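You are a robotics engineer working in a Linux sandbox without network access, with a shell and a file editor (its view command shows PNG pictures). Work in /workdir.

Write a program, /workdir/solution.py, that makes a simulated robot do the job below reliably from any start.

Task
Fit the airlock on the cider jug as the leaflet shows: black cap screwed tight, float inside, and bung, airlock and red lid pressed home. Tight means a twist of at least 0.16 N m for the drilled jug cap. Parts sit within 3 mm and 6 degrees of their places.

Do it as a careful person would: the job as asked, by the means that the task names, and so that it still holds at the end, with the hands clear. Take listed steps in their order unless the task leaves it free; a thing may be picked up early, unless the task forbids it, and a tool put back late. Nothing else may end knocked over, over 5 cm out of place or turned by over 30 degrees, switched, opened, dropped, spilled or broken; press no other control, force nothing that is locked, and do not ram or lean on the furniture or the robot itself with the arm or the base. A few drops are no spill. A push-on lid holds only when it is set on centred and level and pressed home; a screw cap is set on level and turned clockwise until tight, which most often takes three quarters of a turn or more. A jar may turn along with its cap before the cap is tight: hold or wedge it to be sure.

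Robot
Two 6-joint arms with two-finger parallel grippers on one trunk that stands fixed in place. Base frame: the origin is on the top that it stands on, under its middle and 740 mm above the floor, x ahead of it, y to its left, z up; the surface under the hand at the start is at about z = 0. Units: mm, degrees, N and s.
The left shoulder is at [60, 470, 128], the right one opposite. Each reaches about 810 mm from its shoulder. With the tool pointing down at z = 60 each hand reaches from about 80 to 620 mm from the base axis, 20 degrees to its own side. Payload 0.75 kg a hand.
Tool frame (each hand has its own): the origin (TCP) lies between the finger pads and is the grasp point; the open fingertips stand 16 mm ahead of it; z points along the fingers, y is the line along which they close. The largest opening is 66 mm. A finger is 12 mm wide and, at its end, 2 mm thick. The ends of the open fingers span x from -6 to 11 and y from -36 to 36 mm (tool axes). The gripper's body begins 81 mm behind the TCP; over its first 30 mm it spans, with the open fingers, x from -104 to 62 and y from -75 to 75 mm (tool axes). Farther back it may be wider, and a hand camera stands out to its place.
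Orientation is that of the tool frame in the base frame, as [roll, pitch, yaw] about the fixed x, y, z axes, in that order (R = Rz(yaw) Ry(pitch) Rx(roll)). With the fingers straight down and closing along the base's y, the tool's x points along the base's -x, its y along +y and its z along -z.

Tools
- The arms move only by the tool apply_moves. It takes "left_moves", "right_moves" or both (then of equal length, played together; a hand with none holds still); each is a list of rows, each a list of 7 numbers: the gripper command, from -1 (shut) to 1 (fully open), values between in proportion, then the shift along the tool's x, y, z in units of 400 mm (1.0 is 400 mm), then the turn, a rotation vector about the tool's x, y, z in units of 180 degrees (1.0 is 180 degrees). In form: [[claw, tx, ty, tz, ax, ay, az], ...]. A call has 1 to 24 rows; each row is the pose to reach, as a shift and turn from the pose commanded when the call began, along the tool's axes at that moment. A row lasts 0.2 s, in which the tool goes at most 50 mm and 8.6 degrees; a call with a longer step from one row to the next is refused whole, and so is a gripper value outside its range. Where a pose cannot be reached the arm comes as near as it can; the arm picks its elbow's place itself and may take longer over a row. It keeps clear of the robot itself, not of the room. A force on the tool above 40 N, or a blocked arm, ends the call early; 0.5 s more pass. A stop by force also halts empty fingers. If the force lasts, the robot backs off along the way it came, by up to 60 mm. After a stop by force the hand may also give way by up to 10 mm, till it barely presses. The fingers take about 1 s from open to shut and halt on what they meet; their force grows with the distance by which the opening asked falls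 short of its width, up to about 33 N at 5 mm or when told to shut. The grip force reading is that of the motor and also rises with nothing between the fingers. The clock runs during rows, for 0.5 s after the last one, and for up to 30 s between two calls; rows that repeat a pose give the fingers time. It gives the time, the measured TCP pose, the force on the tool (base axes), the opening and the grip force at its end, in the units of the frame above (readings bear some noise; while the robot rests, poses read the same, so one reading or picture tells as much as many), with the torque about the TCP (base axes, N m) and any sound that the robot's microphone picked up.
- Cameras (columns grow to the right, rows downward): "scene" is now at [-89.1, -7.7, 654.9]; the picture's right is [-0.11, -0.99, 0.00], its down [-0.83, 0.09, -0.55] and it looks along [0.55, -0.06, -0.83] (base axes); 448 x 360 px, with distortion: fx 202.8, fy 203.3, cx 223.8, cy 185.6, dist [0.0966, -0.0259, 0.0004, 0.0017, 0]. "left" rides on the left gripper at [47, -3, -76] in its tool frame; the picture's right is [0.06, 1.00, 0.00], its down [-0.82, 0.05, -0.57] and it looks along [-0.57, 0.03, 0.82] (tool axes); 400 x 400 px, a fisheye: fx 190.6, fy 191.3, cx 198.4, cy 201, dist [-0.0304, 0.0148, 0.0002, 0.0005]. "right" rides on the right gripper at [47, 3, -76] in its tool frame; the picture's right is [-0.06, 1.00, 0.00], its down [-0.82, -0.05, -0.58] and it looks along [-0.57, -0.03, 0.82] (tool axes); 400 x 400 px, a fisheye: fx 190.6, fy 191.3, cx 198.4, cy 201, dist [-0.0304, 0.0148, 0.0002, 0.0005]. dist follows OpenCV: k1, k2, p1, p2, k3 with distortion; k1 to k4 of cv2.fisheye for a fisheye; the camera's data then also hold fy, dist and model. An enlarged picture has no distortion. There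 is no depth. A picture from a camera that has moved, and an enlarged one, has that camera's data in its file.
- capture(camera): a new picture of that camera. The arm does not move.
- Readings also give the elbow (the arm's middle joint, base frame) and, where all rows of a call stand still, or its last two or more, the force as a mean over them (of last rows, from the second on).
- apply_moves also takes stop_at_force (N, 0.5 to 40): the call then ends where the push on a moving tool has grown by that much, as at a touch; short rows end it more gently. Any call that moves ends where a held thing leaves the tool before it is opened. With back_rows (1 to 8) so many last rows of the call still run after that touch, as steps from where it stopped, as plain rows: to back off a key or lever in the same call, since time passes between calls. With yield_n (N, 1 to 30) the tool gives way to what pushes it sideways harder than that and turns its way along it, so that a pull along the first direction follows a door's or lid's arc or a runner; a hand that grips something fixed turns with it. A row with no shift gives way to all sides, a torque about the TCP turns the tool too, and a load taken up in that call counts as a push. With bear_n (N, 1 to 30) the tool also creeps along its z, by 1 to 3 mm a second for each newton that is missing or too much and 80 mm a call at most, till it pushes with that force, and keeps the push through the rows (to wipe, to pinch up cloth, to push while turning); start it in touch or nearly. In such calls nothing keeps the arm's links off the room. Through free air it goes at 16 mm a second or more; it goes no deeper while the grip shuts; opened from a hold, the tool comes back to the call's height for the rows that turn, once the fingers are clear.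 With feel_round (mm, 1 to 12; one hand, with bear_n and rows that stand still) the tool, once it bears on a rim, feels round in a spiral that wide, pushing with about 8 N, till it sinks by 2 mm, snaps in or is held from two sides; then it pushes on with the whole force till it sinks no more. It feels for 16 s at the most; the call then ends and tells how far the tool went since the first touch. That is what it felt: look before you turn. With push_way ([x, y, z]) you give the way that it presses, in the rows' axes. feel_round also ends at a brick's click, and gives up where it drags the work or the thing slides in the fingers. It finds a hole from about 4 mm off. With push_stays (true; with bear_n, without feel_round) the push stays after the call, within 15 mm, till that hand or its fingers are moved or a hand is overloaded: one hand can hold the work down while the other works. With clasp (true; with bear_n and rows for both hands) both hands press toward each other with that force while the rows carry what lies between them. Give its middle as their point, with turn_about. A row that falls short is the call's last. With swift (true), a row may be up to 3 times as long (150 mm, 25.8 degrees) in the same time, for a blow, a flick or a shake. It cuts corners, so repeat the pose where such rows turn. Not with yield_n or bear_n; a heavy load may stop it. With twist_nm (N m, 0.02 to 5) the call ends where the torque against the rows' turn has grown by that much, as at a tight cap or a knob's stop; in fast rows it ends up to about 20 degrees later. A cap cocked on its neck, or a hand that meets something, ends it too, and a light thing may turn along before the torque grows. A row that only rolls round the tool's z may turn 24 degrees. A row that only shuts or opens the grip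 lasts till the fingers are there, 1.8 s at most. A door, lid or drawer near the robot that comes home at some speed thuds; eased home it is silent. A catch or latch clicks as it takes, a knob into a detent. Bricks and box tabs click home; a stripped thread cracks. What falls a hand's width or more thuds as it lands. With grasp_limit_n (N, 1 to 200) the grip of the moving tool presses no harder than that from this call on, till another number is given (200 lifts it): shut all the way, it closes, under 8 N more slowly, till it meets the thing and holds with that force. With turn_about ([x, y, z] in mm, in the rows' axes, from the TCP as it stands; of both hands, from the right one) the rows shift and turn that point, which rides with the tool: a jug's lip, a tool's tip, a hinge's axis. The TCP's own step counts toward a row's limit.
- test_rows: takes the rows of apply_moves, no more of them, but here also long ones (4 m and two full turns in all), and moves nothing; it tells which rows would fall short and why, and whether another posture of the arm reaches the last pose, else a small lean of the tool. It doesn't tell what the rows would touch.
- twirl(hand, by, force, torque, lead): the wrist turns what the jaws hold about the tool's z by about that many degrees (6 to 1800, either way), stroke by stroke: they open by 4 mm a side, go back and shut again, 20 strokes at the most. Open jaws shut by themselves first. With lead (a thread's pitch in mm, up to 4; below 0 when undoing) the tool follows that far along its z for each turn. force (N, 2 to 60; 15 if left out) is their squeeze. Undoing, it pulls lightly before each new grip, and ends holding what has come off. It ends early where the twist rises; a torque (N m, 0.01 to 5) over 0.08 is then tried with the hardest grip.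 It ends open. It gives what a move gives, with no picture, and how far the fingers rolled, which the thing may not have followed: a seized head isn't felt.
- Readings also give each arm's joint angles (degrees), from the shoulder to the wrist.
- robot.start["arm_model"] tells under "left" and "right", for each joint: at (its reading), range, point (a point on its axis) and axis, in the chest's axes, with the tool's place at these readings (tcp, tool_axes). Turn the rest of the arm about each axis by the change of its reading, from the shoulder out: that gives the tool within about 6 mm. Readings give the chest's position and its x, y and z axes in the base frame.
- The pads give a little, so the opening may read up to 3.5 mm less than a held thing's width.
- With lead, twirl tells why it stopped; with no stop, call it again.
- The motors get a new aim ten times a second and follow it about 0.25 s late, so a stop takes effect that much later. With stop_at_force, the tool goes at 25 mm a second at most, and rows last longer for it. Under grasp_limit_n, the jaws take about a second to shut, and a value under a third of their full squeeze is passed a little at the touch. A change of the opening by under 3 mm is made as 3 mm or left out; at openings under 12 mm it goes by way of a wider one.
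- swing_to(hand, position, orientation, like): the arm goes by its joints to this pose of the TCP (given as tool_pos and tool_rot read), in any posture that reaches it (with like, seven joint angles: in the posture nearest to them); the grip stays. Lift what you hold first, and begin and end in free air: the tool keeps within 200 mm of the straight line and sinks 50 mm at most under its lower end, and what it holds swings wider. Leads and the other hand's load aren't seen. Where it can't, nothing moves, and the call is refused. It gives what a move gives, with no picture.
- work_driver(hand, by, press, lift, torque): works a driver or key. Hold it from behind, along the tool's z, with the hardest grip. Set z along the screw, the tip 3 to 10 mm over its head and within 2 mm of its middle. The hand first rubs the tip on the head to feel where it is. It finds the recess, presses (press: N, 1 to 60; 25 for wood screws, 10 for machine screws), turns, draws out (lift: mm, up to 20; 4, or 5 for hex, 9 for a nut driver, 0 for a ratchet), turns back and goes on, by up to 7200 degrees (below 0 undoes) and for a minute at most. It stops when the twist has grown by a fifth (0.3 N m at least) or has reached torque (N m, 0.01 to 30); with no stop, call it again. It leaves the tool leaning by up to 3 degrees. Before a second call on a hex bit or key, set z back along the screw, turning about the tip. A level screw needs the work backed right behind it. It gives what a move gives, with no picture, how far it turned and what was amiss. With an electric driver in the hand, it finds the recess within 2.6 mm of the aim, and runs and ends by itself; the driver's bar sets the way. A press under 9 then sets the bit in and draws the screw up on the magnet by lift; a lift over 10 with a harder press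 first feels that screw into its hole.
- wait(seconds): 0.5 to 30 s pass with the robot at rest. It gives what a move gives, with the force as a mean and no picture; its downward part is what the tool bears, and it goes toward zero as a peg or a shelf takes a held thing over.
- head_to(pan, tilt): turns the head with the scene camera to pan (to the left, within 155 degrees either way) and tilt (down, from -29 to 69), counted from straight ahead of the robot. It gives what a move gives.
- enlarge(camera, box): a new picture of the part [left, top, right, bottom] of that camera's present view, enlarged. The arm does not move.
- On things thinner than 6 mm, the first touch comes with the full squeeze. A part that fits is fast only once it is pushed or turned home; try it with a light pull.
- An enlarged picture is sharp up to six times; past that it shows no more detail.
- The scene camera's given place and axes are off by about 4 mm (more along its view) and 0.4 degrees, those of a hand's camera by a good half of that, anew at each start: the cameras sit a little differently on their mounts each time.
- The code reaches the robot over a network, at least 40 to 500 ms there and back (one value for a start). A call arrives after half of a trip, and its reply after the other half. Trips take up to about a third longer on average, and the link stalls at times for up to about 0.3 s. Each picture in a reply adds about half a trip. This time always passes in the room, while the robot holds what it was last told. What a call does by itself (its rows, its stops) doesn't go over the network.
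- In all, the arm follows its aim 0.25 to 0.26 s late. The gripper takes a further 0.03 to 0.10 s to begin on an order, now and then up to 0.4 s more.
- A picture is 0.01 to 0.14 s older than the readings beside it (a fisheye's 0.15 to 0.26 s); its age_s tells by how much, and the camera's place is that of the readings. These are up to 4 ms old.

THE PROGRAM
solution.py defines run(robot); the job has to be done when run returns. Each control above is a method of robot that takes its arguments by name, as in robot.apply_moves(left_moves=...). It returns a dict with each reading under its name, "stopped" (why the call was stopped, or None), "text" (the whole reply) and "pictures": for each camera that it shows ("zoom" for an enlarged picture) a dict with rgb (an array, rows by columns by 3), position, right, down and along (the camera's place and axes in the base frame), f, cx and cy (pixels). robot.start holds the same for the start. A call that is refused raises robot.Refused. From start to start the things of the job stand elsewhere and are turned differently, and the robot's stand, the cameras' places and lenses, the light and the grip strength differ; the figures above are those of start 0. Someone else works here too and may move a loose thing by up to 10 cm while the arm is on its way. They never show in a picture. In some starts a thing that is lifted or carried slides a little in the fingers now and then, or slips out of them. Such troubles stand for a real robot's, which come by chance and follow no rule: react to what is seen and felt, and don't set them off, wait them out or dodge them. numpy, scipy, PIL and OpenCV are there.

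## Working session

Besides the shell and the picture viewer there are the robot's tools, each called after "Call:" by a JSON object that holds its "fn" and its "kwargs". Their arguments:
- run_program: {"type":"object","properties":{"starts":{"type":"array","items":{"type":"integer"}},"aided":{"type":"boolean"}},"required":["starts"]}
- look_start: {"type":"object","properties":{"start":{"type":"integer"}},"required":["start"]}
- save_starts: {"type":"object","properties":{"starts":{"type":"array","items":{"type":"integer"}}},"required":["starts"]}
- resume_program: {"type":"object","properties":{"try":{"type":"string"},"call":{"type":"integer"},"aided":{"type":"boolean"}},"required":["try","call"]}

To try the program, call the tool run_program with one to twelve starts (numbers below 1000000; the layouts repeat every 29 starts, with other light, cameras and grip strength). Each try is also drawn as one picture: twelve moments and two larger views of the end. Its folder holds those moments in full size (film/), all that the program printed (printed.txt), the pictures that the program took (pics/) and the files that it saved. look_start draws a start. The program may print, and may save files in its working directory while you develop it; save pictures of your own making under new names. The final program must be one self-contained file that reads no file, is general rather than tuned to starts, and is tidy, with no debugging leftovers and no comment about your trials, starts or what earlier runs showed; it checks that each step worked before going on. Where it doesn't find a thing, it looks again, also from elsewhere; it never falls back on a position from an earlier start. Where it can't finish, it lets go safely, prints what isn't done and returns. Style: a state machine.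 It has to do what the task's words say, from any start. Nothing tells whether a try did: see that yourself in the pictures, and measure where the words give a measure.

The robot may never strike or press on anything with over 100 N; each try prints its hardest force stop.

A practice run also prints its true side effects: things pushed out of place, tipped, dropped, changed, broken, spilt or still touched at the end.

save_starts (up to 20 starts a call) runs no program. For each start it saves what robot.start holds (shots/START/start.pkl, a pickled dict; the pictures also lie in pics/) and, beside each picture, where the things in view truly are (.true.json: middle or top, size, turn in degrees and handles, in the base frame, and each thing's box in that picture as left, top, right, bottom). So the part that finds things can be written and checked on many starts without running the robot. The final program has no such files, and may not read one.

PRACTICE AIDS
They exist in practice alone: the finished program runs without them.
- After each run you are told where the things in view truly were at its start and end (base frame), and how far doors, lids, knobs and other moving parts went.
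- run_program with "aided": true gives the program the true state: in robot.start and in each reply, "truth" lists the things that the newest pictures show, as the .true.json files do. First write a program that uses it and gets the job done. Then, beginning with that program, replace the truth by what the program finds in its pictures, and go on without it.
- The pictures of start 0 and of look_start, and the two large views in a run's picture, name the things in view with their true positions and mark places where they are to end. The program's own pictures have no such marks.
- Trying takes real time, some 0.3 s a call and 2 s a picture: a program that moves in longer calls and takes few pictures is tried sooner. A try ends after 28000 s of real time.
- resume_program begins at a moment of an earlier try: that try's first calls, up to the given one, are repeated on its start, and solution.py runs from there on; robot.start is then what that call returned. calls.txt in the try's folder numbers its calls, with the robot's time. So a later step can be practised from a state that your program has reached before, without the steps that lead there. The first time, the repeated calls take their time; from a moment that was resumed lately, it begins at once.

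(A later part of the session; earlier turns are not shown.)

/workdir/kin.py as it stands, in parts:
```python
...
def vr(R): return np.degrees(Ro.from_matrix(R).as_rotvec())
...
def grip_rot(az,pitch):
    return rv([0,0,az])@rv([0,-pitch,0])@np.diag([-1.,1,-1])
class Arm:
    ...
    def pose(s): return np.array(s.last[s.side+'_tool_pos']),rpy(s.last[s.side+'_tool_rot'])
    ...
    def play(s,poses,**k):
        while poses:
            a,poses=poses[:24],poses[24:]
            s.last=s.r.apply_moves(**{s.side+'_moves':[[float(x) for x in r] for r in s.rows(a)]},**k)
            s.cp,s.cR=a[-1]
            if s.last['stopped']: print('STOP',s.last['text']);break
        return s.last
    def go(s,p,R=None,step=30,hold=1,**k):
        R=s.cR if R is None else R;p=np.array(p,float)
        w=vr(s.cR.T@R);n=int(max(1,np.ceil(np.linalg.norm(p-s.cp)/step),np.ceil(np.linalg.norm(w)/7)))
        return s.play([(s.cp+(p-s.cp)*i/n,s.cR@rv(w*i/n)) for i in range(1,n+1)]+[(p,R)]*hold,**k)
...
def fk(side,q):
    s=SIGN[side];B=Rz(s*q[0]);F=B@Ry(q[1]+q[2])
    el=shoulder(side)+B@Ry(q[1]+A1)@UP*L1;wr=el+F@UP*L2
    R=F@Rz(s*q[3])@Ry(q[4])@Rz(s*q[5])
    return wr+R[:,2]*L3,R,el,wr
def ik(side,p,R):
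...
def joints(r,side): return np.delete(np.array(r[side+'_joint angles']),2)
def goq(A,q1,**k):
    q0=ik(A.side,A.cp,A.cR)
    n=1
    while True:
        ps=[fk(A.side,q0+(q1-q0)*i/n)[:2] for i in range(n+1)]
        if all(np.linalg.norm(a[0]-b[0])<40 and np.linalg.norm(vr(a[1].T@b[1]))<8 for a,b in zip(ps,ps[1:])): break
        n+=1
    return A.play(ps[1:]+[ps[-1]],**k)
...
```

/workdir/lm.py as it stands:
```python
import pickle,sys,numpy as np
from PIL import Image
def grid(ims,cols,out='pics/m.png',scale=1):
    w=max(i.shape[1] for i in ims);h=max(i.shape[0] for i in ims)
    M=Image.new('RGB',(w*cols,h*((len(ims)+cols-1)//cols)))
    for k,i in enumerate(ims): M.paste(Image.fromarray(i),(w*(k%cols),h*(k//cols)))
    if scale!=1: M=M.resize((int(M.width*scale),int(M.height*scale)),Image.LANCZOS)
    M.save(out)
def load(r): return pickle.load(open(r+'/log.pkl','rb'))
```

```bash
cd /workdir && python3 -c "
from lm import *
L=load('runs/007_start1')
print([l['tag'] for l in L])
ims=[l['pic']['rgb'] for l in L if l['tag'].startswith('scene')]
grid(ims,4,'pics/a.png')
ims=[l['pic']['rgb'] for l in L if l['tag'].startswith('pre')]
grid(ims,5,'pics/b.png',.9)
"; cat runs/009_start1/printed.txt; cat runs/009_start25/printed.txt
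```

```text
['scene cider jug', 'scene airlock float', 'scene drilled jug cap', 'scene rubber bung', 'scene airlock', 'scene airlock lid', 'scene airlock block', 'rand', 'rand', 'rand', 'rand', 'rand', 'rand', 'rand', 'rand', 'rand', 'rand', 'rand', 'rand', 'rand', 'rand', 'rand', 'rand', 'rand', 'rand', 'rand', 'rand', 'rand', 'rand', 'rand', 'rand', 'rand', 'rand', 'rand', 'rand', 'rand', 'rand', 'pre airlock lid', 'prez airlock lid', 'pre airlock float', 'prez airlock float', 'pre drilled jug cap', 'prez drilled jug cap', 'pre rubber bung', 'prez rubber bung', 'pre airlock', 'prez airlock']
swing 1.2 [ 1.3  -0.9  -2.6  -0.28  1.07  0.07] None
[ 199.8 -200.9   58.3] [-0.2  -0.9  -2.7  -0.56  0.23  0.08] [-0.4, 2.4, 2.7] [-0.18, -0.03, 0.01]
[ 199.2 -200.6   56.3] [-0.8  -0.6  -2.7  -0.44  0.24  0.15] [0.4, 1.7, 1.7] [-0.04, -0.02, 0.09]
[ 199.3 -200.8   55.1] [-0.7  -0.8  -1.9  -0.6   0.16  0.32] [-1.7, 1.2, 2.7] [-0.16, -0.05, -0.02]
[ 198.7 -200.9   53.5] [-1.3  -0.9  -1.5  -0.56  0.22  0.58] [-1.0, 2.4, 3.0] [-0.19, -0.03, -0.01]
[ 198.7 -201.1   52.9] [-1.3  -1.1  -0.1  -0.56  0.22  0.58] [-1.7, 1.8, 2.1] [-0.19, -0.04, -0.04]
[ 198.2 -200.9   51.1] [-1.8  -0.9   0.1  -0.66  0.45  0.61] [-2.0, 1.3, 2.0] [-0.14, -0.04, -0.01]
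[ 198.8 -200.8   49.5] [-1.2  -0.8   0.5  -0.66  0.45  0.71] [-1.9, 2.0, 1.9] [-0.12, -0.04, -0.05]
[ 198.8 -200.8   47.8] [-1.2  -0.8   0.8  -0.76  0.69  0.74] [-2.2, 2.1, 1.7] [-0.13, -0.04, -0.05]
[ 198.7 -201.3   46.7] [-1.3  -1.3   1.7  -0.89  0.67  0.78] [-2.5, 2.8, 1.1] [-0.14, -0.1, -0.04]
[ 198.6 -201.3   44.8] [-1.4  -1.3   1.8  -1.11  0.88  0.84] [-2.2, 2.1, 1.3] [-0.11, -0.09, -0.01]
[ 198.7 -201.6   43.5] [-1.3  -1.6   2.5  -1.13  1.06  0.97] [-2.8, -0.1, 3.3] [-0.14, -0.09, -0.03]
[ 198.9 -201.1   43.3] [-1.1  -1.1   4.3  -0.96  1.15  1.09] [-5.4, -4.1, 6.2] [-0.17, -0.07, 0.02]
[ 199.3 -200.6   43.1] [-0.7  -0.6   6.1  -0.64  1.51  0.77] [-6.3, -5.1, 7.3] [-0.12, 0.04, -0.13]
[ 199.5 -199.7   43. ] [-0.5   0.3   8.   -0.44  1.67  0.96] [-9.6, -8.3, 10.6] [-0.12, 0.04, -0.1]
[ 200.2 -197.8   42.8] [0.2  2.2  9.8  0.18 1.75 1.39] [-10.8, -6.8, 13.6] [-0.11, 0.03, -0.06]
[ 201.6 -192.8   42.8] [ 1.6   7.2  11.8   1.9  -1.12  1.18] [1.1, -2.3, 19.5] [-0.06, 0.18, -0.01]
[ 202.7 -191.5   42.6] [ 2.7   8.5  13.6   2.43 -1.19  0.28] [0.5, -6.3, 23.1] [-0.11, 0.18, 0.04]
[ 203.  -191.    42.5] [ 3.    9.   15.5   2.47 -1.53  0.52] [-1.5, -6.5, 25.2] [-0.17, 0.1, 0.12]
[ 203.7 -189.8   42.3] [ 3.7  10.2  17.3   2.9  -1.78  0.52] [-3.3, -9.1, 28.2] [-0.19, 0.14, 0.08]
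STOP clock: 84.1
left_tool_pos: [284.5, 211.6, 295.1]
left_tool_rot: [179.0, -0.7, 179.9]
left_wrist_force: [-0.1, 0.8, -0.1]
left_wrist_torque: [-0.04, 0.0, 0.0]
left_opening: 65.9
left_finger_force: 0.0
left_joint angles: [49.1, -1.1, 0.0, 78.5, -0.1, 103.8, 48.9]
left_elbow: [95.0, 429.9, 428.9]
right_tool_pos: [200.9, -198.5, 43.3]
right_tool_rot: [179.6, 40.6, -119.5]
right_wrist_force: [-0.9, 0.9, -1.6]
right_wrist_torque: [0.13, -0.06, -0.07]
right_opening: 0.0
right_finger_force: 25.9
right_joint angles: [63.6, -12.3, 0.0, 155.0, 27.2, -3.7, -24.8]
right_elbow: [58.2, -474.8, 434.1]
right joints allow a turn about the tool's z of: [210.0, -160.0]
chest position: [-0.0, -0.0, 128.0]
chest axes: [[1.0, 0.0, 0.0], [0.0, 1.0, 0.0], [0.0, 0.0, 1.0]]
head pan, tilt: [-0.3, 56.5]
stopped in row 2 (right hand): the force on the tool changed by as much as was asked; the commanded pose now lies on the row's line, as far along as the tool got
clock: 84.1
left_tool_pos: [284.5, 211.6, 295.1]
left_tool_rot: [179.0, -0.7, 179.9]
left_wrist_force: [-0.1, 0.8, -0.1]
left_wrist_torque: [-0.04, 0.0, 0.0]
left_opening: 65.9
left_finger_force: 0.0
left_joint angles: [49.1, -1.1, 0.0, 78.5, -0.1, 103.8, 48.9]
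left_elbow: [95.0, 429.9, 428.9]
right_tool_pos: [200.9, -198.5, 43.3]
right_tool_rot: [179.6, 40.6, -119.5]
right_wrist_force: [-0.9, 0.9, -1.6]
right_wrist_torque: [0.13, -0.06, -0.07]
right_opening: 0.0
right_finger_force: 25.9
right_joint angles: [63.6, -12.3, 0.0, 155.0, 27.2, -3.7, -24.8]
right_elbow: [58.2, -474.8, 434.1]
right joints allow a turn about the tool's z of: [210.0, -160.0]
chest position: [-0.0, -0.0, 128.0]
chest axes: [[1.0, 0.0, 0.0], [0.0, 1.0, 0.0], [0.0, 0.0, 1.0]]
head pan, tilt: [-0.3, 56.5]
stopped in row 2 (right hand): the force on the tool changed by as much as was asked; the commanded pose now lies on the row's line, as far along as the tool got
[ 200.9 -198.5   43.3]
after stop [ -2.    -1.9  -28.4   -0.37   0.56   0.36]
swing 86.9 [ -2.3   -5.1  -11.3   -1.57   0.88   0.05] None
swing 1.1 [ 1.5  -0.1  -3.5  -0.13  1.3  -0.17] None
Traceback (most recent call last):
  File "solution.py", line 22, in run
    X=T['airlock block'];d=X-shoulder('right');az=np.degrees(np.arctan2(d[1],d[0]));R=grip_rot(az,40)
      ~^^^^^^^^^^^^^^^^^
KeyError: 'airlock block'
```

View /workdir/pics/a.png

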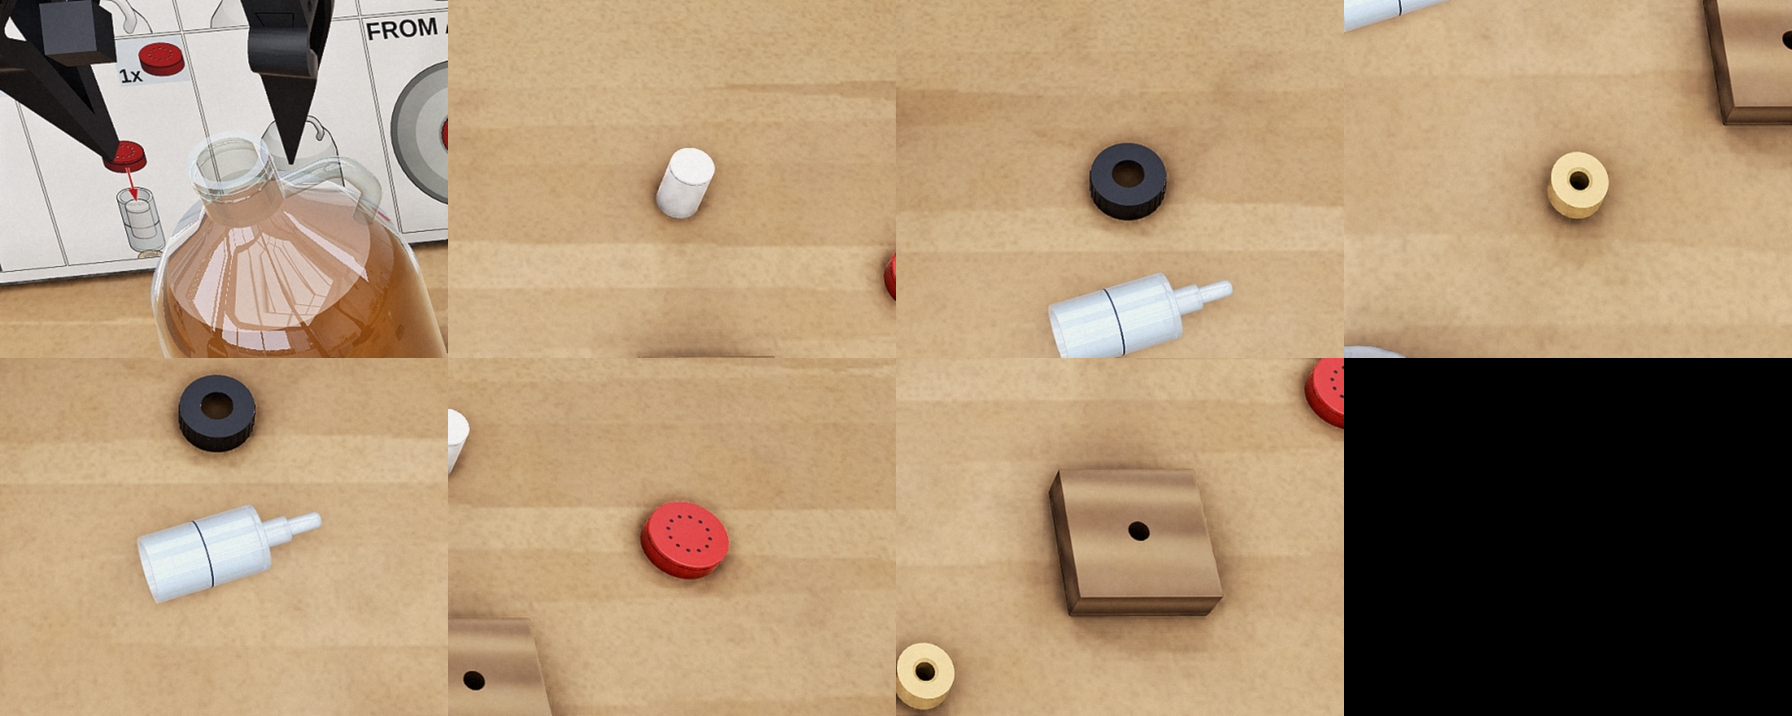

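View /workdir/pics/b.png

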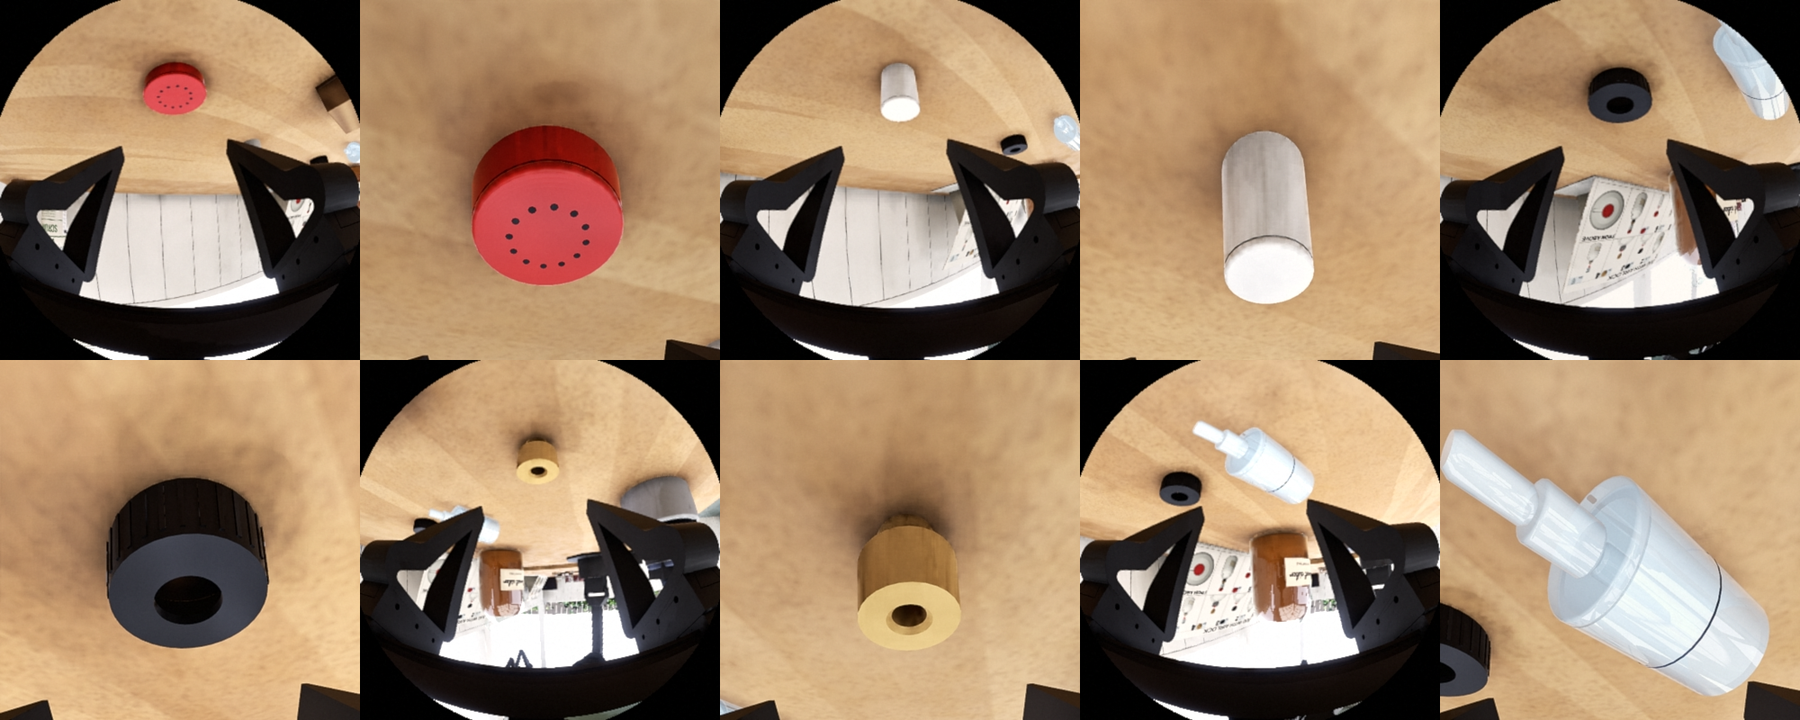

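```bash
cd /workdir && cat > an8.py <<'EOF'
from lm import *
from kin import *
np.set_printoptions(precision=2,suppress=True,linewidth=220)
L=load('runs/009_start1')
def jac(side,q):
    p,R=fk(side,q)[:2];J=[]
    for e in np.eye(6):
        p2,R2=fk(side,q+.01*e)[:2];J.append(np.r_[(p2-p)/1000/np.radians(.01),vr(R2@R.T)/.01])
    return np.array(J).T
E=[];T=[];pq=None
for tag,qc,(p,R),r in L:
    q=ik('right',p,R);W=np.r_[r['right_wrist_force'],r['right_wrist_torque']]
    tau=jac('right',q).T@W
    print(tag[:5].ljust(5),q.round(0),'d',(q-pq).round(1) if pq is not None and tag!='go' else '','err',q-qc,'tau',tau)
    pq=q
    if joints(r,'right')[4]>3: E.append(q-qc);T.append(tau)
E=np.array(E);T=np.array(T)
for j in range(6):
    a=np.polyfit(E[:,j],T[:,j],1);print(j,a,np.std(T[:,j]-np.polyval(a,E[:,j])))
EOF
python3 an8.py
```

```text
swing [ 18. -30. 101.  -3.  90.   8.] d  err [-0.48  0.72 -0.2   0.24  0.56 -0.52] tau [-0.23 -0.14 -1.83 -0.32 -0.99 -0.12]
go    [ 48. -10. 139. -63.  45. 105.] d  err [-0.58  0.4  -0.02  0.07 -0.13 -0.18] tau [-0.33 -1.21 -1.42 -0.56  0.32 -0.07]
small [ 49.  -9. 140. -61.  46. 105.] d [1.3 1.3 1.4 1.7 1.2 0.8] err [-0.77  0.16 -0.14  0.27 -0.4  -0.84] tau [ 0.17 -0.91 -1.46 -0.59 -0.2  -0.12]
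small [ 51.  -7. 142. -60.  45. 108.] d [ 1.9  1.6  1.6  0.8 -1.   2.4] err [-0.37  0.31 -0.02 -0.48  0.05  0.06] tau [-0.13 -1.12 -1.57 -0.72  0.19 -0.15]
small [ 53.  -8. 141. -58.  47. 106.] d [ 1.8 -0.8 -0.6  2.1  1.4 -1.3] err [-0.07  1.02  0.88  0.16 -0.02  0.31] tau [-0.13  1.52  1.83  0.66  0.02  0.1 ]
small [ 54.  -7. 142. -60.  45. 108.] d [ 1.   0.8  0.7 -1.5 -1.7  1.2] err [-0.55  0.28  0.06  0.16 -0.19  0.01] tau [-0.28 -1.06 -1.49 -0.59  0.21 -0.06]
go    [ 48. -21. 123. -29.  63.  64.] d  err [ 0.7   0.83  1.27 -0.35 -0.16  0.97] tau [0.27 1.5  2.05 0.7  0.21 0.11]
small [ 46. -21. 123. -28.  62.  65.] d [-1.7  0.8  0.1  1.7 -0.7  0.4] err [ 0.52  0.18 -0.08 -0.15  0.61 -0.14] tau [ 0.41 -0.89 -1.32 -0.3  -0.19 -0.17]
small [ 46. -22. 123. -26.  63.  65.] d [ 0.3 -0.9 -0.4  2.1  0.8  0.7] err [-0.71  0.74  1.01  0.44 -0.05 -0.97] tau [-0.54  1.33  1.87 -0.03  0.37 -0.1 ]
small [ 46. -21. 123. -25.  65.  67.] d [-0.2  0.8  0.6  0.8  1.6  2.3] err [ 0.59  0.07  0.06 -0.23  0.01 -0.22] tau [ 0.48 -0.87 -1.37 -0.21 -0.48 -0.13]
small [ 47. -22. 125. -26.  66.  69.] d [ 0.6 -0.9  1.6 -1.1  1.4  1.6] err [-0.28  0.7   0.12  0.13 -0.08 -0.15] tau [ 0.09 -0.36 -2.22 -0.55 -1.26 -0.07]
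go    [  9. -29. 131.  47.  56. -74.] d  err [ 0.43  0.59  0.04 -0.64 -0.    0.54] tau [-0.01 -0.18 -1.97  0.66 -0.95  0.03]
small [ 10. -30. 133.  48.  54. -75.] d [ 0.9 -1.5  1.4  1.2 -1.3 -1.3] err [-0.2   0.55 -0.05 -0.9   0.23  0.78] tau [-0.71 -0.16 -1.95  0.43 -1.06  0.08]
small [ 12. -29. 134.  47.  55. -76.] d [ 1.9  1.2  1.6 -1.   0.8 -1.5] err [ 0.17  0.3   0.05 -0.36 -0.51  0.75] tau [-0.58 -0.58 -1.43  0.42 -0.58  0.11]
small [ 11. -28. 134.  45.  57. -75.] d [-1.   1.4 -0.6 -1.7  1.6  1.1] err [ 0.66  0.2   0.95 -0.53 -0.44  0.34] tau [ 0.54  0.47  2.35 -0.61  0.96 -0.07]
small [  9. -29. 132.  47.  56. -75.] d [-1.7 -1.  -1.2  1.7 -1.   0.7] err [ 0.48  0.7   1.29 -0.38  0.03 -0.46] tau [ 0.45  1.56  2.32 -0.79  0.56 -0.17]
go    [ 70.  -3. 123. -19.  31.  31.] d  err [-0.28  0.21  0.73  0.14  0.78 -0.47] tau [-0.45  0.46  2.73  0.04  1.53 -0.07]
small [ 71.  -3. 124. -18.  32.  31.] d [ 1.4 -0.5  0.6  1.2  0.9 -0.7] err [-0.33  1.23 -0.18 -0.18  0.21  0.32] tau [ 0.04  0.1  -2.43 -0.18 -1.42  0.  ]
small [ 73.  -5. 125. -19.  33.  29.] d [ 1.5 -1.5  1.5 -1.3  1.3 -1.3] err [-0.35  1.22 -0.14  0.05  0.01  0.5 ] tau [-0.16 -0.19 -2.62 -0.13 -1.43  0.11]
small [ 74.  -6. 127. -17.  35.  27.] d [ 1.3 -1.6  1.7  2.   1.5 -2.4] err [-0.51  1.08  0.03  0.52 -0.01 -0.41] tau [-0.07  0.22 -2.04 -0.1  -1.26  0.07]
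small [ 76.  -6. 129. -19.  36.  28.] d [ 1.6  0.3  1.7 -1.7  1.6  1.5] err [-0.45 -0.13  0.26  0.28  0.1  -0.38] tau [-0.36 -1.32 -2.04 -0.36 -0.7  -0.04]
go    [ -6. -42. 128.  35.  78. -65.] d  err [ 0.29  0.32  1.04 -0.46  0.18  0.2 ] tau [ 0.64  0.7   1.7  -0.03  0.39  0.1 ]
small [ -7. -40. 126.  33.  77. -66.] d [-1.1  1.  -1.6 -1.5 -1.6 -0.9] err [ 0.7  -0.17  0.98 -0.43  0.05  0.82] tau [ 0.78  0.42  2.36 -0.12  1.3   0.09]
small [ -7. -39. 124.  34.  78. -66.] d [ 0.6  1.6 -1.6  1.3  1.6  0.7] err [-0.23 -0.03  0.91 -0.61  0.15  0.01] tau [ 0.11  0.45  2.48 -1.01  1.   -0.11]
small [ -7. -40. 125.  36.  77. -66.] d [-0.5 -1.1  0.4  1.4 -1.5 -0.6] err [ 0.72  0.34 -0.15 -0.68  0.17  0.93] tau [-0.32 -0.24 -1.98  0.5  -0.85  0.08]
small [ -9. -39. 125.  37.  76. -69.] d [-2.   1.2 -0.3  1.7 -1.1 -2.3] err [ 0.23  0.05  1.04 -0.49  0.57  0.11] tau [ 0.84  0.73  2.33 -0.26  1.03  0.09]
go    [ 55.  -2.  83. -31.  68.  46.] d  err [ 0.02 -0.1   1.69  0.28  0.17 -0.09] tau [-1.04  0.62  2.9   0.25  2.04 -0.09]
small [ 57.  -0.  83. -29.  69.  45.] d [ 1.4  1.8  0.1  1.2  1.4 -0.9] err [-0.05  0.22  0.32  0.03  0.07  0.56] tau [-0.2  -0.94 -0.53 -0.18 -0.03  0.09]
small [ 56.   1.  83. -28.  71.  46.] d [-1.   1.4 -0.4  1.4  1.3  0.7] err [ 0.47  0.14  1.39 -0.08 -0.15 -0.25] tau [-0.29  0.82  3.08  0.41  1.92 -0.13]
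small [ 54.   1.  83. -27.  70.  48.] d [-1.4 -0.4  0.5  1.3 -1.1  1.8] err [ 0.53  1.26  0.35 -0.28  0.2   0.05] tau [ 1.34 -0.29 -2.82 -0.27 -1.99 -0.17]
small [ 53.   1.  83. -28.  68.  46.] d [-1.6  0.5 -0.8 -0.9 -1.1 -1.3] err [0.39 0.28 1.02 0.3  0.59 0.22] tau [-0.69  1.    2.98  0.46  1.94  0.08]
go    [47. 12. 95.  4. 35. -6.] d  err [ 0.46  0.66 -0.25 -0.31  0.52  0.49] tau [ 0.8  -1.73 -1.71  0.26 -0.5   0.06]
small [46. 13. 97.  3. 36. -6.] d [-1.6  1.3  1.7 -1.3  1.   0.8] err [ 0.38  0.44 -0.02 -0.14  0.05 -0.2 ] tau [ 0.46 -1.56 -1.47  0.02 -0.58 -0.1 ]
small [44. 15. 98.  1. 38. -4.] d [-1.6  1.6  1.2 -1.6  1.7  1.3] err [ 0.32  0.58 -0.3  -0.19  0.22 -0.38] tau [ 0.32 -1.66 -1.6   0.07 -0.59 -0.03]
small [43. 14. 98.  3. 37. -2.] d [-1.4 -0.5 -0.3  1.5 -1.2  1.9] err [ 0.39  1.62  0.94 -0.21  0.48  0.03] tau [ 0.17  2.3   1.57 -0.05  0.42 -0.05]
small [44. 15. 97.  1. 35. -1.] d [ 0.9  0.4 -1.6 -1.4 -1.5  1.2] err [-0.21  0.54  0.81 -0.09  0.46 -0.29] tau [-0.59  0.26  2.62 -0.19  1.62 -0.05]
go    [ 21. -44. 139.  40.  77. -80.] d  err [ 0.44  0.3  -0.01 -0.6  -0.1   0.76] tau [-0.5  -0.29 -1.93  0.59 -0.94  0.11]
small [ 22. -46. 138.  39.  75. -79.] d [ 1.1 -1.8 -0.6 -1.3 -1.1  1.1] err [ 0.01  0.01  0.94 -0.43  0.25  0.39] tau [-0.03  0.65  1.06 -0.38  0.13  0.04]
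small [ 20. -47. 137.  38.  77. -81.] d [-1.8 -1.4 -1.4 -1.1  1.8 -2. ] err [-0.33  0.08  1.04 -0.03  0.6  -0.09] tau [0.47 0.6  1.69 0.03 0.34 0.12]
small [ 21. -46. 137.  39.  79. -80.] d [1.  1.3 0.6 1.3 1.4 1. ] err [-0.8  -0.1   0.13 -0.23  0.55 -0.63] tau [ 0.01 -0.56 -1.06  0.29 -0.14 -0.03]
small [ 20. -44. 137.  38.  77. -81.] d [-0.8  1.7 -0.6 -1.3 -1.5 -0.9] err [-0.07  0.11  1.01 -0.02  0.57 -0.03] tau [ 0.65  0.61  2.1  -0.09  0.85  0.14]
pre   [ 64. -17. 154. -30.   4.  32.] d [ 43.5  27.6  16.9 -67.3 -73.  112.9] err [-0.02  0.58  0.17 -1.99 -0.2   1.96] tau [ 0.41 -0.89 -1.48 -0.09 -0.52 -0.09]
press [ 64. -16. 154. -30.   4.  32.] d [-0.1  0.3 -0.  -0.1 -0.3 -0. ] err [-0.09  0.45 -0.01  2.12  0.09 -2.29] tau [ 0.45 -0.81 -1.48 -0.09 -0.54 -0.08]
press [ 64. -16. 154. -36.   3.  38.] d [ 0.1  0.4  0.2 -6.4 -0.7  6.5] err [ 0.02  0.45  0.06  1.34 -0.07 -1.42] tau [ 0.22 -0.61 -1.17 -0.1  -0.43 -0.09]
press [ 64. -16. 154. -38.   3.  40.] d [-0.1  0.3  0.1 -1.9 -0.2  1.6] err [-0.03  0.25 -0.05  6.98  0.22 -7.34] tau [ 0.6  -0.72 -0.88 -0.06 -0.4  -0.06]
press [ 64. -15. 154. -40.   3.  42.] d [-0.1  0.3  0.2 -1.9 -0.6  1.6] err [ -0.13   0.07  -0.02  15.38   0.05 -15.96] tau [ 0.59 -0.88 -1.47 -0.07 -0.56 -0.07]
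press [ 64. -15. 154. -42.   2.  44.] d [-0.   0.1  0.1 -2.5 -0.2  2.5] err [ -0.16  -0.29  -0.1   26.52   0.19 -27.14] tau [ 0.67 -0.55 -0.86 -0.05 -0.41 -0.05]
press [ 64. -15. 154. -44.   2.  46.] d [ 0.   0.4  0.  -1.7 -0.3  1.8] err [ -0.15  -0.35  -0.24  41.54   0.07 -42.07] tau [ 0.71 -0.52 -0.64 -0.05 -0.4  -0.06]
press [ 64. -14. 154. -51.   2.  53.] d [-0.2  0.4  0.1 -7.5 -0.5  7.2] err [ -0.38  -0.38  -0.33  51.66  -0.49 -52.45] tau [ 0.74 -0.56 -0.88 -0.02 -0.51 -0.02]
press [ 63. -14. 154. -52.   1.  54.] d [-0.2  0.4  0.  -0.7 -0.3  0.7] err [ -0.54  -0.46  -0.48  66.43  -1.04 -67.27] tau [ 0.83 -0.49 -0.79 -0.02 -0.53 -0.02]
press [ 63. -14. 154. -60.   1.  61.] d [-0.   0.2  0.1 -7.4 -0.1  7.3] err [ -0.54  -0.79  -0.52  71.06  -1.48 -71.99] tau [ 1.02 -0.36 -0.8  -0.06 -0.62 -0.07]
press [ 63. -13. 154. -60.   1.  62.] d [-0.1  0.5 -0.  -0.6 -0.2  0.5] err [ -0.64  -0.84  -0.71  79.35  -2.14 -80.35] tau [ 0.87 -0.41 -0.7  -0.07 -0.53 -0.07]
press [ 63. -13. 154. -63.   1.  64.] d [-0.3  0.3  0.1 -2.7 -0.5  2.5] err [ -0.94  -1.07  -0.78  83.16  -3.12 -84.4 ] tau [ 0.71 -0.8  -0.42 -0.07 -0.37 -0.07]
press [ 63. -13. 154. -86.   0.  87.] d [ -0.2   0.2  -0.  -23.4  -0.4  23.2] err [ -1.14  -1.43  -0.93  64.69  -4.06 -66.1 ] tau [ 0.9  -1.24  0.57 -0.1  -0.46 -0.1 ]
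press [  63.  -13.  154.  152.    0. -151.] d [  -0.2    0.2   -0.   238.8    0.1 -238.5] err [  -1.36   -1.78   -1.09  307.28   -4.53 -308.34] tau [ 0.86 -1.46  0.75  0.09 -0.07  0.09]
press [  62.  -13.  154.  128.    1. -127.] d [ -0.3   0.2  -0.1 -24.1   0.5  23.9] err [  -1.62   -2.1    -1.31  286.16   -4.66 -287.43] tau [ 1.34 -2.1   1.44  0.05  0.3   0.07]
press [  62.  -12.  154.  133.    2. -133.] d [-0.5  0.5 -0.   5.   1.3 -5.5] err [  -2.15   -2.18   -1.46  293.47   -3.99 -295.27] tau [ 1.93 -3.11  0.22 -0.    0.87  0.03]
press [  64.  -11.  155. -168.    6.  170.] d [   2.     1.2    0.9 -301.9    4.4  302.5] err [-0.17 -1.54 -0.67 -6.48 -0.18  5.31] tau [-0.64 -5.8  -5.29  0.09  2.28  0.1 ]
press [  64.  -11.  155. -165.    8.  167.] d [ 0.4  0.4  0.   4.   1.1 -2.8] err [ 0.21 -1.65 -0.78 -0.92  0.25  0.87] tau [-1.   -6.58 -4.83  0.05  2.25  0.04]
press [  64.  -10.  155. -165.    8.  167.] d [ 0.1  0.2  0.   0.   0.4 -0.3] err [ 0.27 -2.03 -0.87  0.45  0.01 -0.83] tau [-0.39 -7.15 -5.04 -0.12  2.29 -0.08]
press [  64.  -10.  155. -166.    9.  168.] d [-0.   0.4  0.1 -1.6  0.9  1.6] err [ 0.26 -2.2  -0.92  0.01  0.3  -0.41] tau [-0.3  -7.82 -4.69 -0.07  2.25 -0.04]
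up    [  64.  -13.  155. -150.    3.  152.] d [ -0.6  -2.5  -0.2  16.1  -5.6 -16.3] err [  -0.3     5.83    2.09 -129.38   -2.62  129.09] tau [ 0.02 -0.7  -1.25  0.04  0.5   0.06]
0 [0.43 0.06] 0.45553576475764596
1 [ 0.56 -0.31] 0.9099275548224688
2 [ 3.34 -1.52] 0.7422053012306306
3 [-0.01 -0.07] 0.40479226997978335
4 [ 0.69 -0.11] 0.9425580559924217
5 [ 0.02 -0.01] 0.09137458360317857
```

```bash
cd /workdir && cat > solution.py <<'EOF'
import sys; sys.path.insert(0,'/workdir')
import numpy as np, pickle, time
from kin import *
np.set_printoptions(precision=2,suppress=True,linewidth=200)
def run(robot):
    A=Arm(robot,'right');log=[]
    def rec(tag):
        log.append((tag,ik('right',A.cp,A.cR),A.pose(),{k:v for k,v in A.last.items() if k!='pictures'}))
    def swing(p,R):
        A.last=robot.swing_to(hand='right',position=[float(x) for x in p],orientation=[float(x) for x in Ro.from_matrix(R).as_euler('xyz',degrees=True)])
        A.cp,A.cR=np.array(p,float),R
    swing([300,-400,330],grip_rot(10,20));rec('swing')
    q=ik('right',np.array([480,-330,260.]),grip_rot(30,40));print(q);goq(A,q);rec('go')
    def one(q): A.play([fk('right',q)[:2]])
    for s,n in ((1,14),(-1,18),(1,14)):
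        for i in range(n):
            q=q+s*.15;one(q);rec('saw')
    for i in range(3): A.last=robot.wait(seconds=2);rec('wait')
    rng=np.random.default_rng(1)
    for i in range(4):
        q=q+rng.uniform(-2,2,6)
        A.play([fk('right',q+a)[:2] for a in (1.3,1.3,-1.1,-1.1,.9,.9,-.7,-.7,.5,.5,-.3,-.3,0,0)]);rec('dither')
    q=ik('right',np.array([520,-440,90.]),grip_rot(10,25));print(q);A.claw=-1;goq(A,q);rec('go')
    A.go(A.cp-[0,0,55]);rec('pre')
    for i in range(24):
        A.go(A.cp-[0,0,2],hold=0);rec('press')
        if A.last['right_wrist_force'][2]>30 or A.last['stopped']: break
    for i in range(10):
        A.go(A.cp+[0,0,3],hold=0);rec('up')
    A.go(A.cp+[0,0,60]);rec('up')
    pickle.dump(log,open('log.pkl','wb'))
EOF
cat > an8.py <<'EOF'
from lm import *
from kin import *
np.set_printoptions(precision=2,suppress=True,linewidth=220,formatter={'float':lambda x:'%6.2f'%x})
L=load(sys.argv[1])
def jac(side,q):
    p,R=fk(side,q)[:2];J=[]
    for e in np.eye(6):
        p2,R2=fk(side,q+.01*e)[:2];J.append(np.r_[(p2-p)/1000/np.radians(.01),vr(R2@R.T)/.01])
    return np.array(J).T
for tag,qc,(p,R),r in L:
    q=ik('right',p,R);W=np.r_[r['right_wrist_force'],r['right_wrist_torque']]
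    tau=jac('right',q).T@W
    print(tag[:5].ljust(5),'err',q-qc,'W',W,*(('tau',tau,p) if tag in('press','up','pre') else ()))
EOF
```

```text
(no output)
```

Call:
{"fn": "run_program", "kwargs": {"starts": [0,7], "aided": true}}

```text
start 0: the program ran to its end; ended at 96 s after 83 calls; force stops 0; side effects: none; picture: runs/010_start0/film.png
truly, at the start (base frame, mm): cider jug middle [387.0, 188.0, 116.0], turned 100.0 degrees; airlock float middle [357.0, -224.0, 18.0], turned 42.0 degrees; drilled jug cap middle [92.0, 63.0, 8.0], turned -71.0 degrees; rubber bung middle [268.0, 137.0, 13.0], turned -5.0 degrees; airlock middle [158.0, -282.0, 18.0], turned 76.0 degrees; airlock lid middle [167.0, 106.0, 7.0], turned 0.0 degrees; airlock block middle [200.0, -120.0, 13.0], turned -90.0 degrees; leaflet middle [591.0, 428.0, 133.0], turned -91.0 degrees
truly, at the end (base frame, mm): cider jug middle [387.0, 188.0, 116.0], turned 100.0 degrees; airlock float middle [357.0, -224.0, 18.0], turned 42.0 degrees; drilled jug cap middle [92.0, 63.0, 8.0], turned -71.0 degrees; rubber bung middle [268.0, 137.0, 13.0], turned -5.0 degrees; airlock middle [158.0, -282.0, 18.0], turned 76.0 degrees; airlock lid middle [167.0, 106.0, 7.0], turned 0.0 degrees; scrumpy bottle middle [640.0, -450.0, 125.0], turned -76.0 degrees; scrumpy bottle middle [620.0, -550.0, 125.0], turned -101.0 degrees; leaflet middle [591.0, 428.0, 133.0], turned -91.0 degrees
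[ 13.79  -7.81 101.7   13.95  48.1  -21.97]
[  2.33  10.29 107.83   5.35  37.19 -11.23]

start 7: the program ran to its end; ended at 115 s after 82 calls; force stops 0; side effects: none; picture: runs/010_start7/film.png
truly, at the start (base frame, mm): cider jug middle [363.0, 101.0, 116.0], turned -25.0 degrees; airlock float middle [240.0, 97.0, 18.0], turned -143.0 degrees; drilled jug cap middle [186.0, 290.0, 8.0], turned 66.0 degrees; rubber bung middle [106.0, 289.0, 13.0], turned -78.0 degrees; airlock middle [146.0, 138.0, 18.0], turned -121.0 degrees; airlock lid middle [144.0, 7.0, 7.0], turned 67.0 degrees; leaflet middle [549.0, 419.0, 133.0], turned -88.0 degrees; scrumpy bottle middle [670.0, -500.0, 125.0], turned -101.0 degrees
truly, at the end (base frame, mm): cider jug middle [363.0, 101.0, 116.0], turned -25.0 degrees; airlock float middle [240.0, 97.0, 18.0], turned -143.0 degrees; drilled jug cap middle [186.0, 290.0, 8.0], turned 66.0 degrees; rubber bung middle [106.0, 289.0, 13.0], turned -78.0 degrees; airlock middle [146.0, 138.0, 18.0], turned -121.0 degrees; airlock lid middle [144.0, 7.0, 7.0], turned 67.0 degrees; scrumpy bottle middle [670.0, -500.0, 125.0], turned -101.0 degrees; scrumpy bottle middle [690.0, -400.0, 125.0], turned -76.0 degrees; leaflet middle [549.0, 419.0, 133.0], turned -88.0 degrees
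[ 13.79  -7.81 101.7   13.95  48.1  -21.97]
[  2.33  10.29 107.83   5.35  37.19 -11.23]
```

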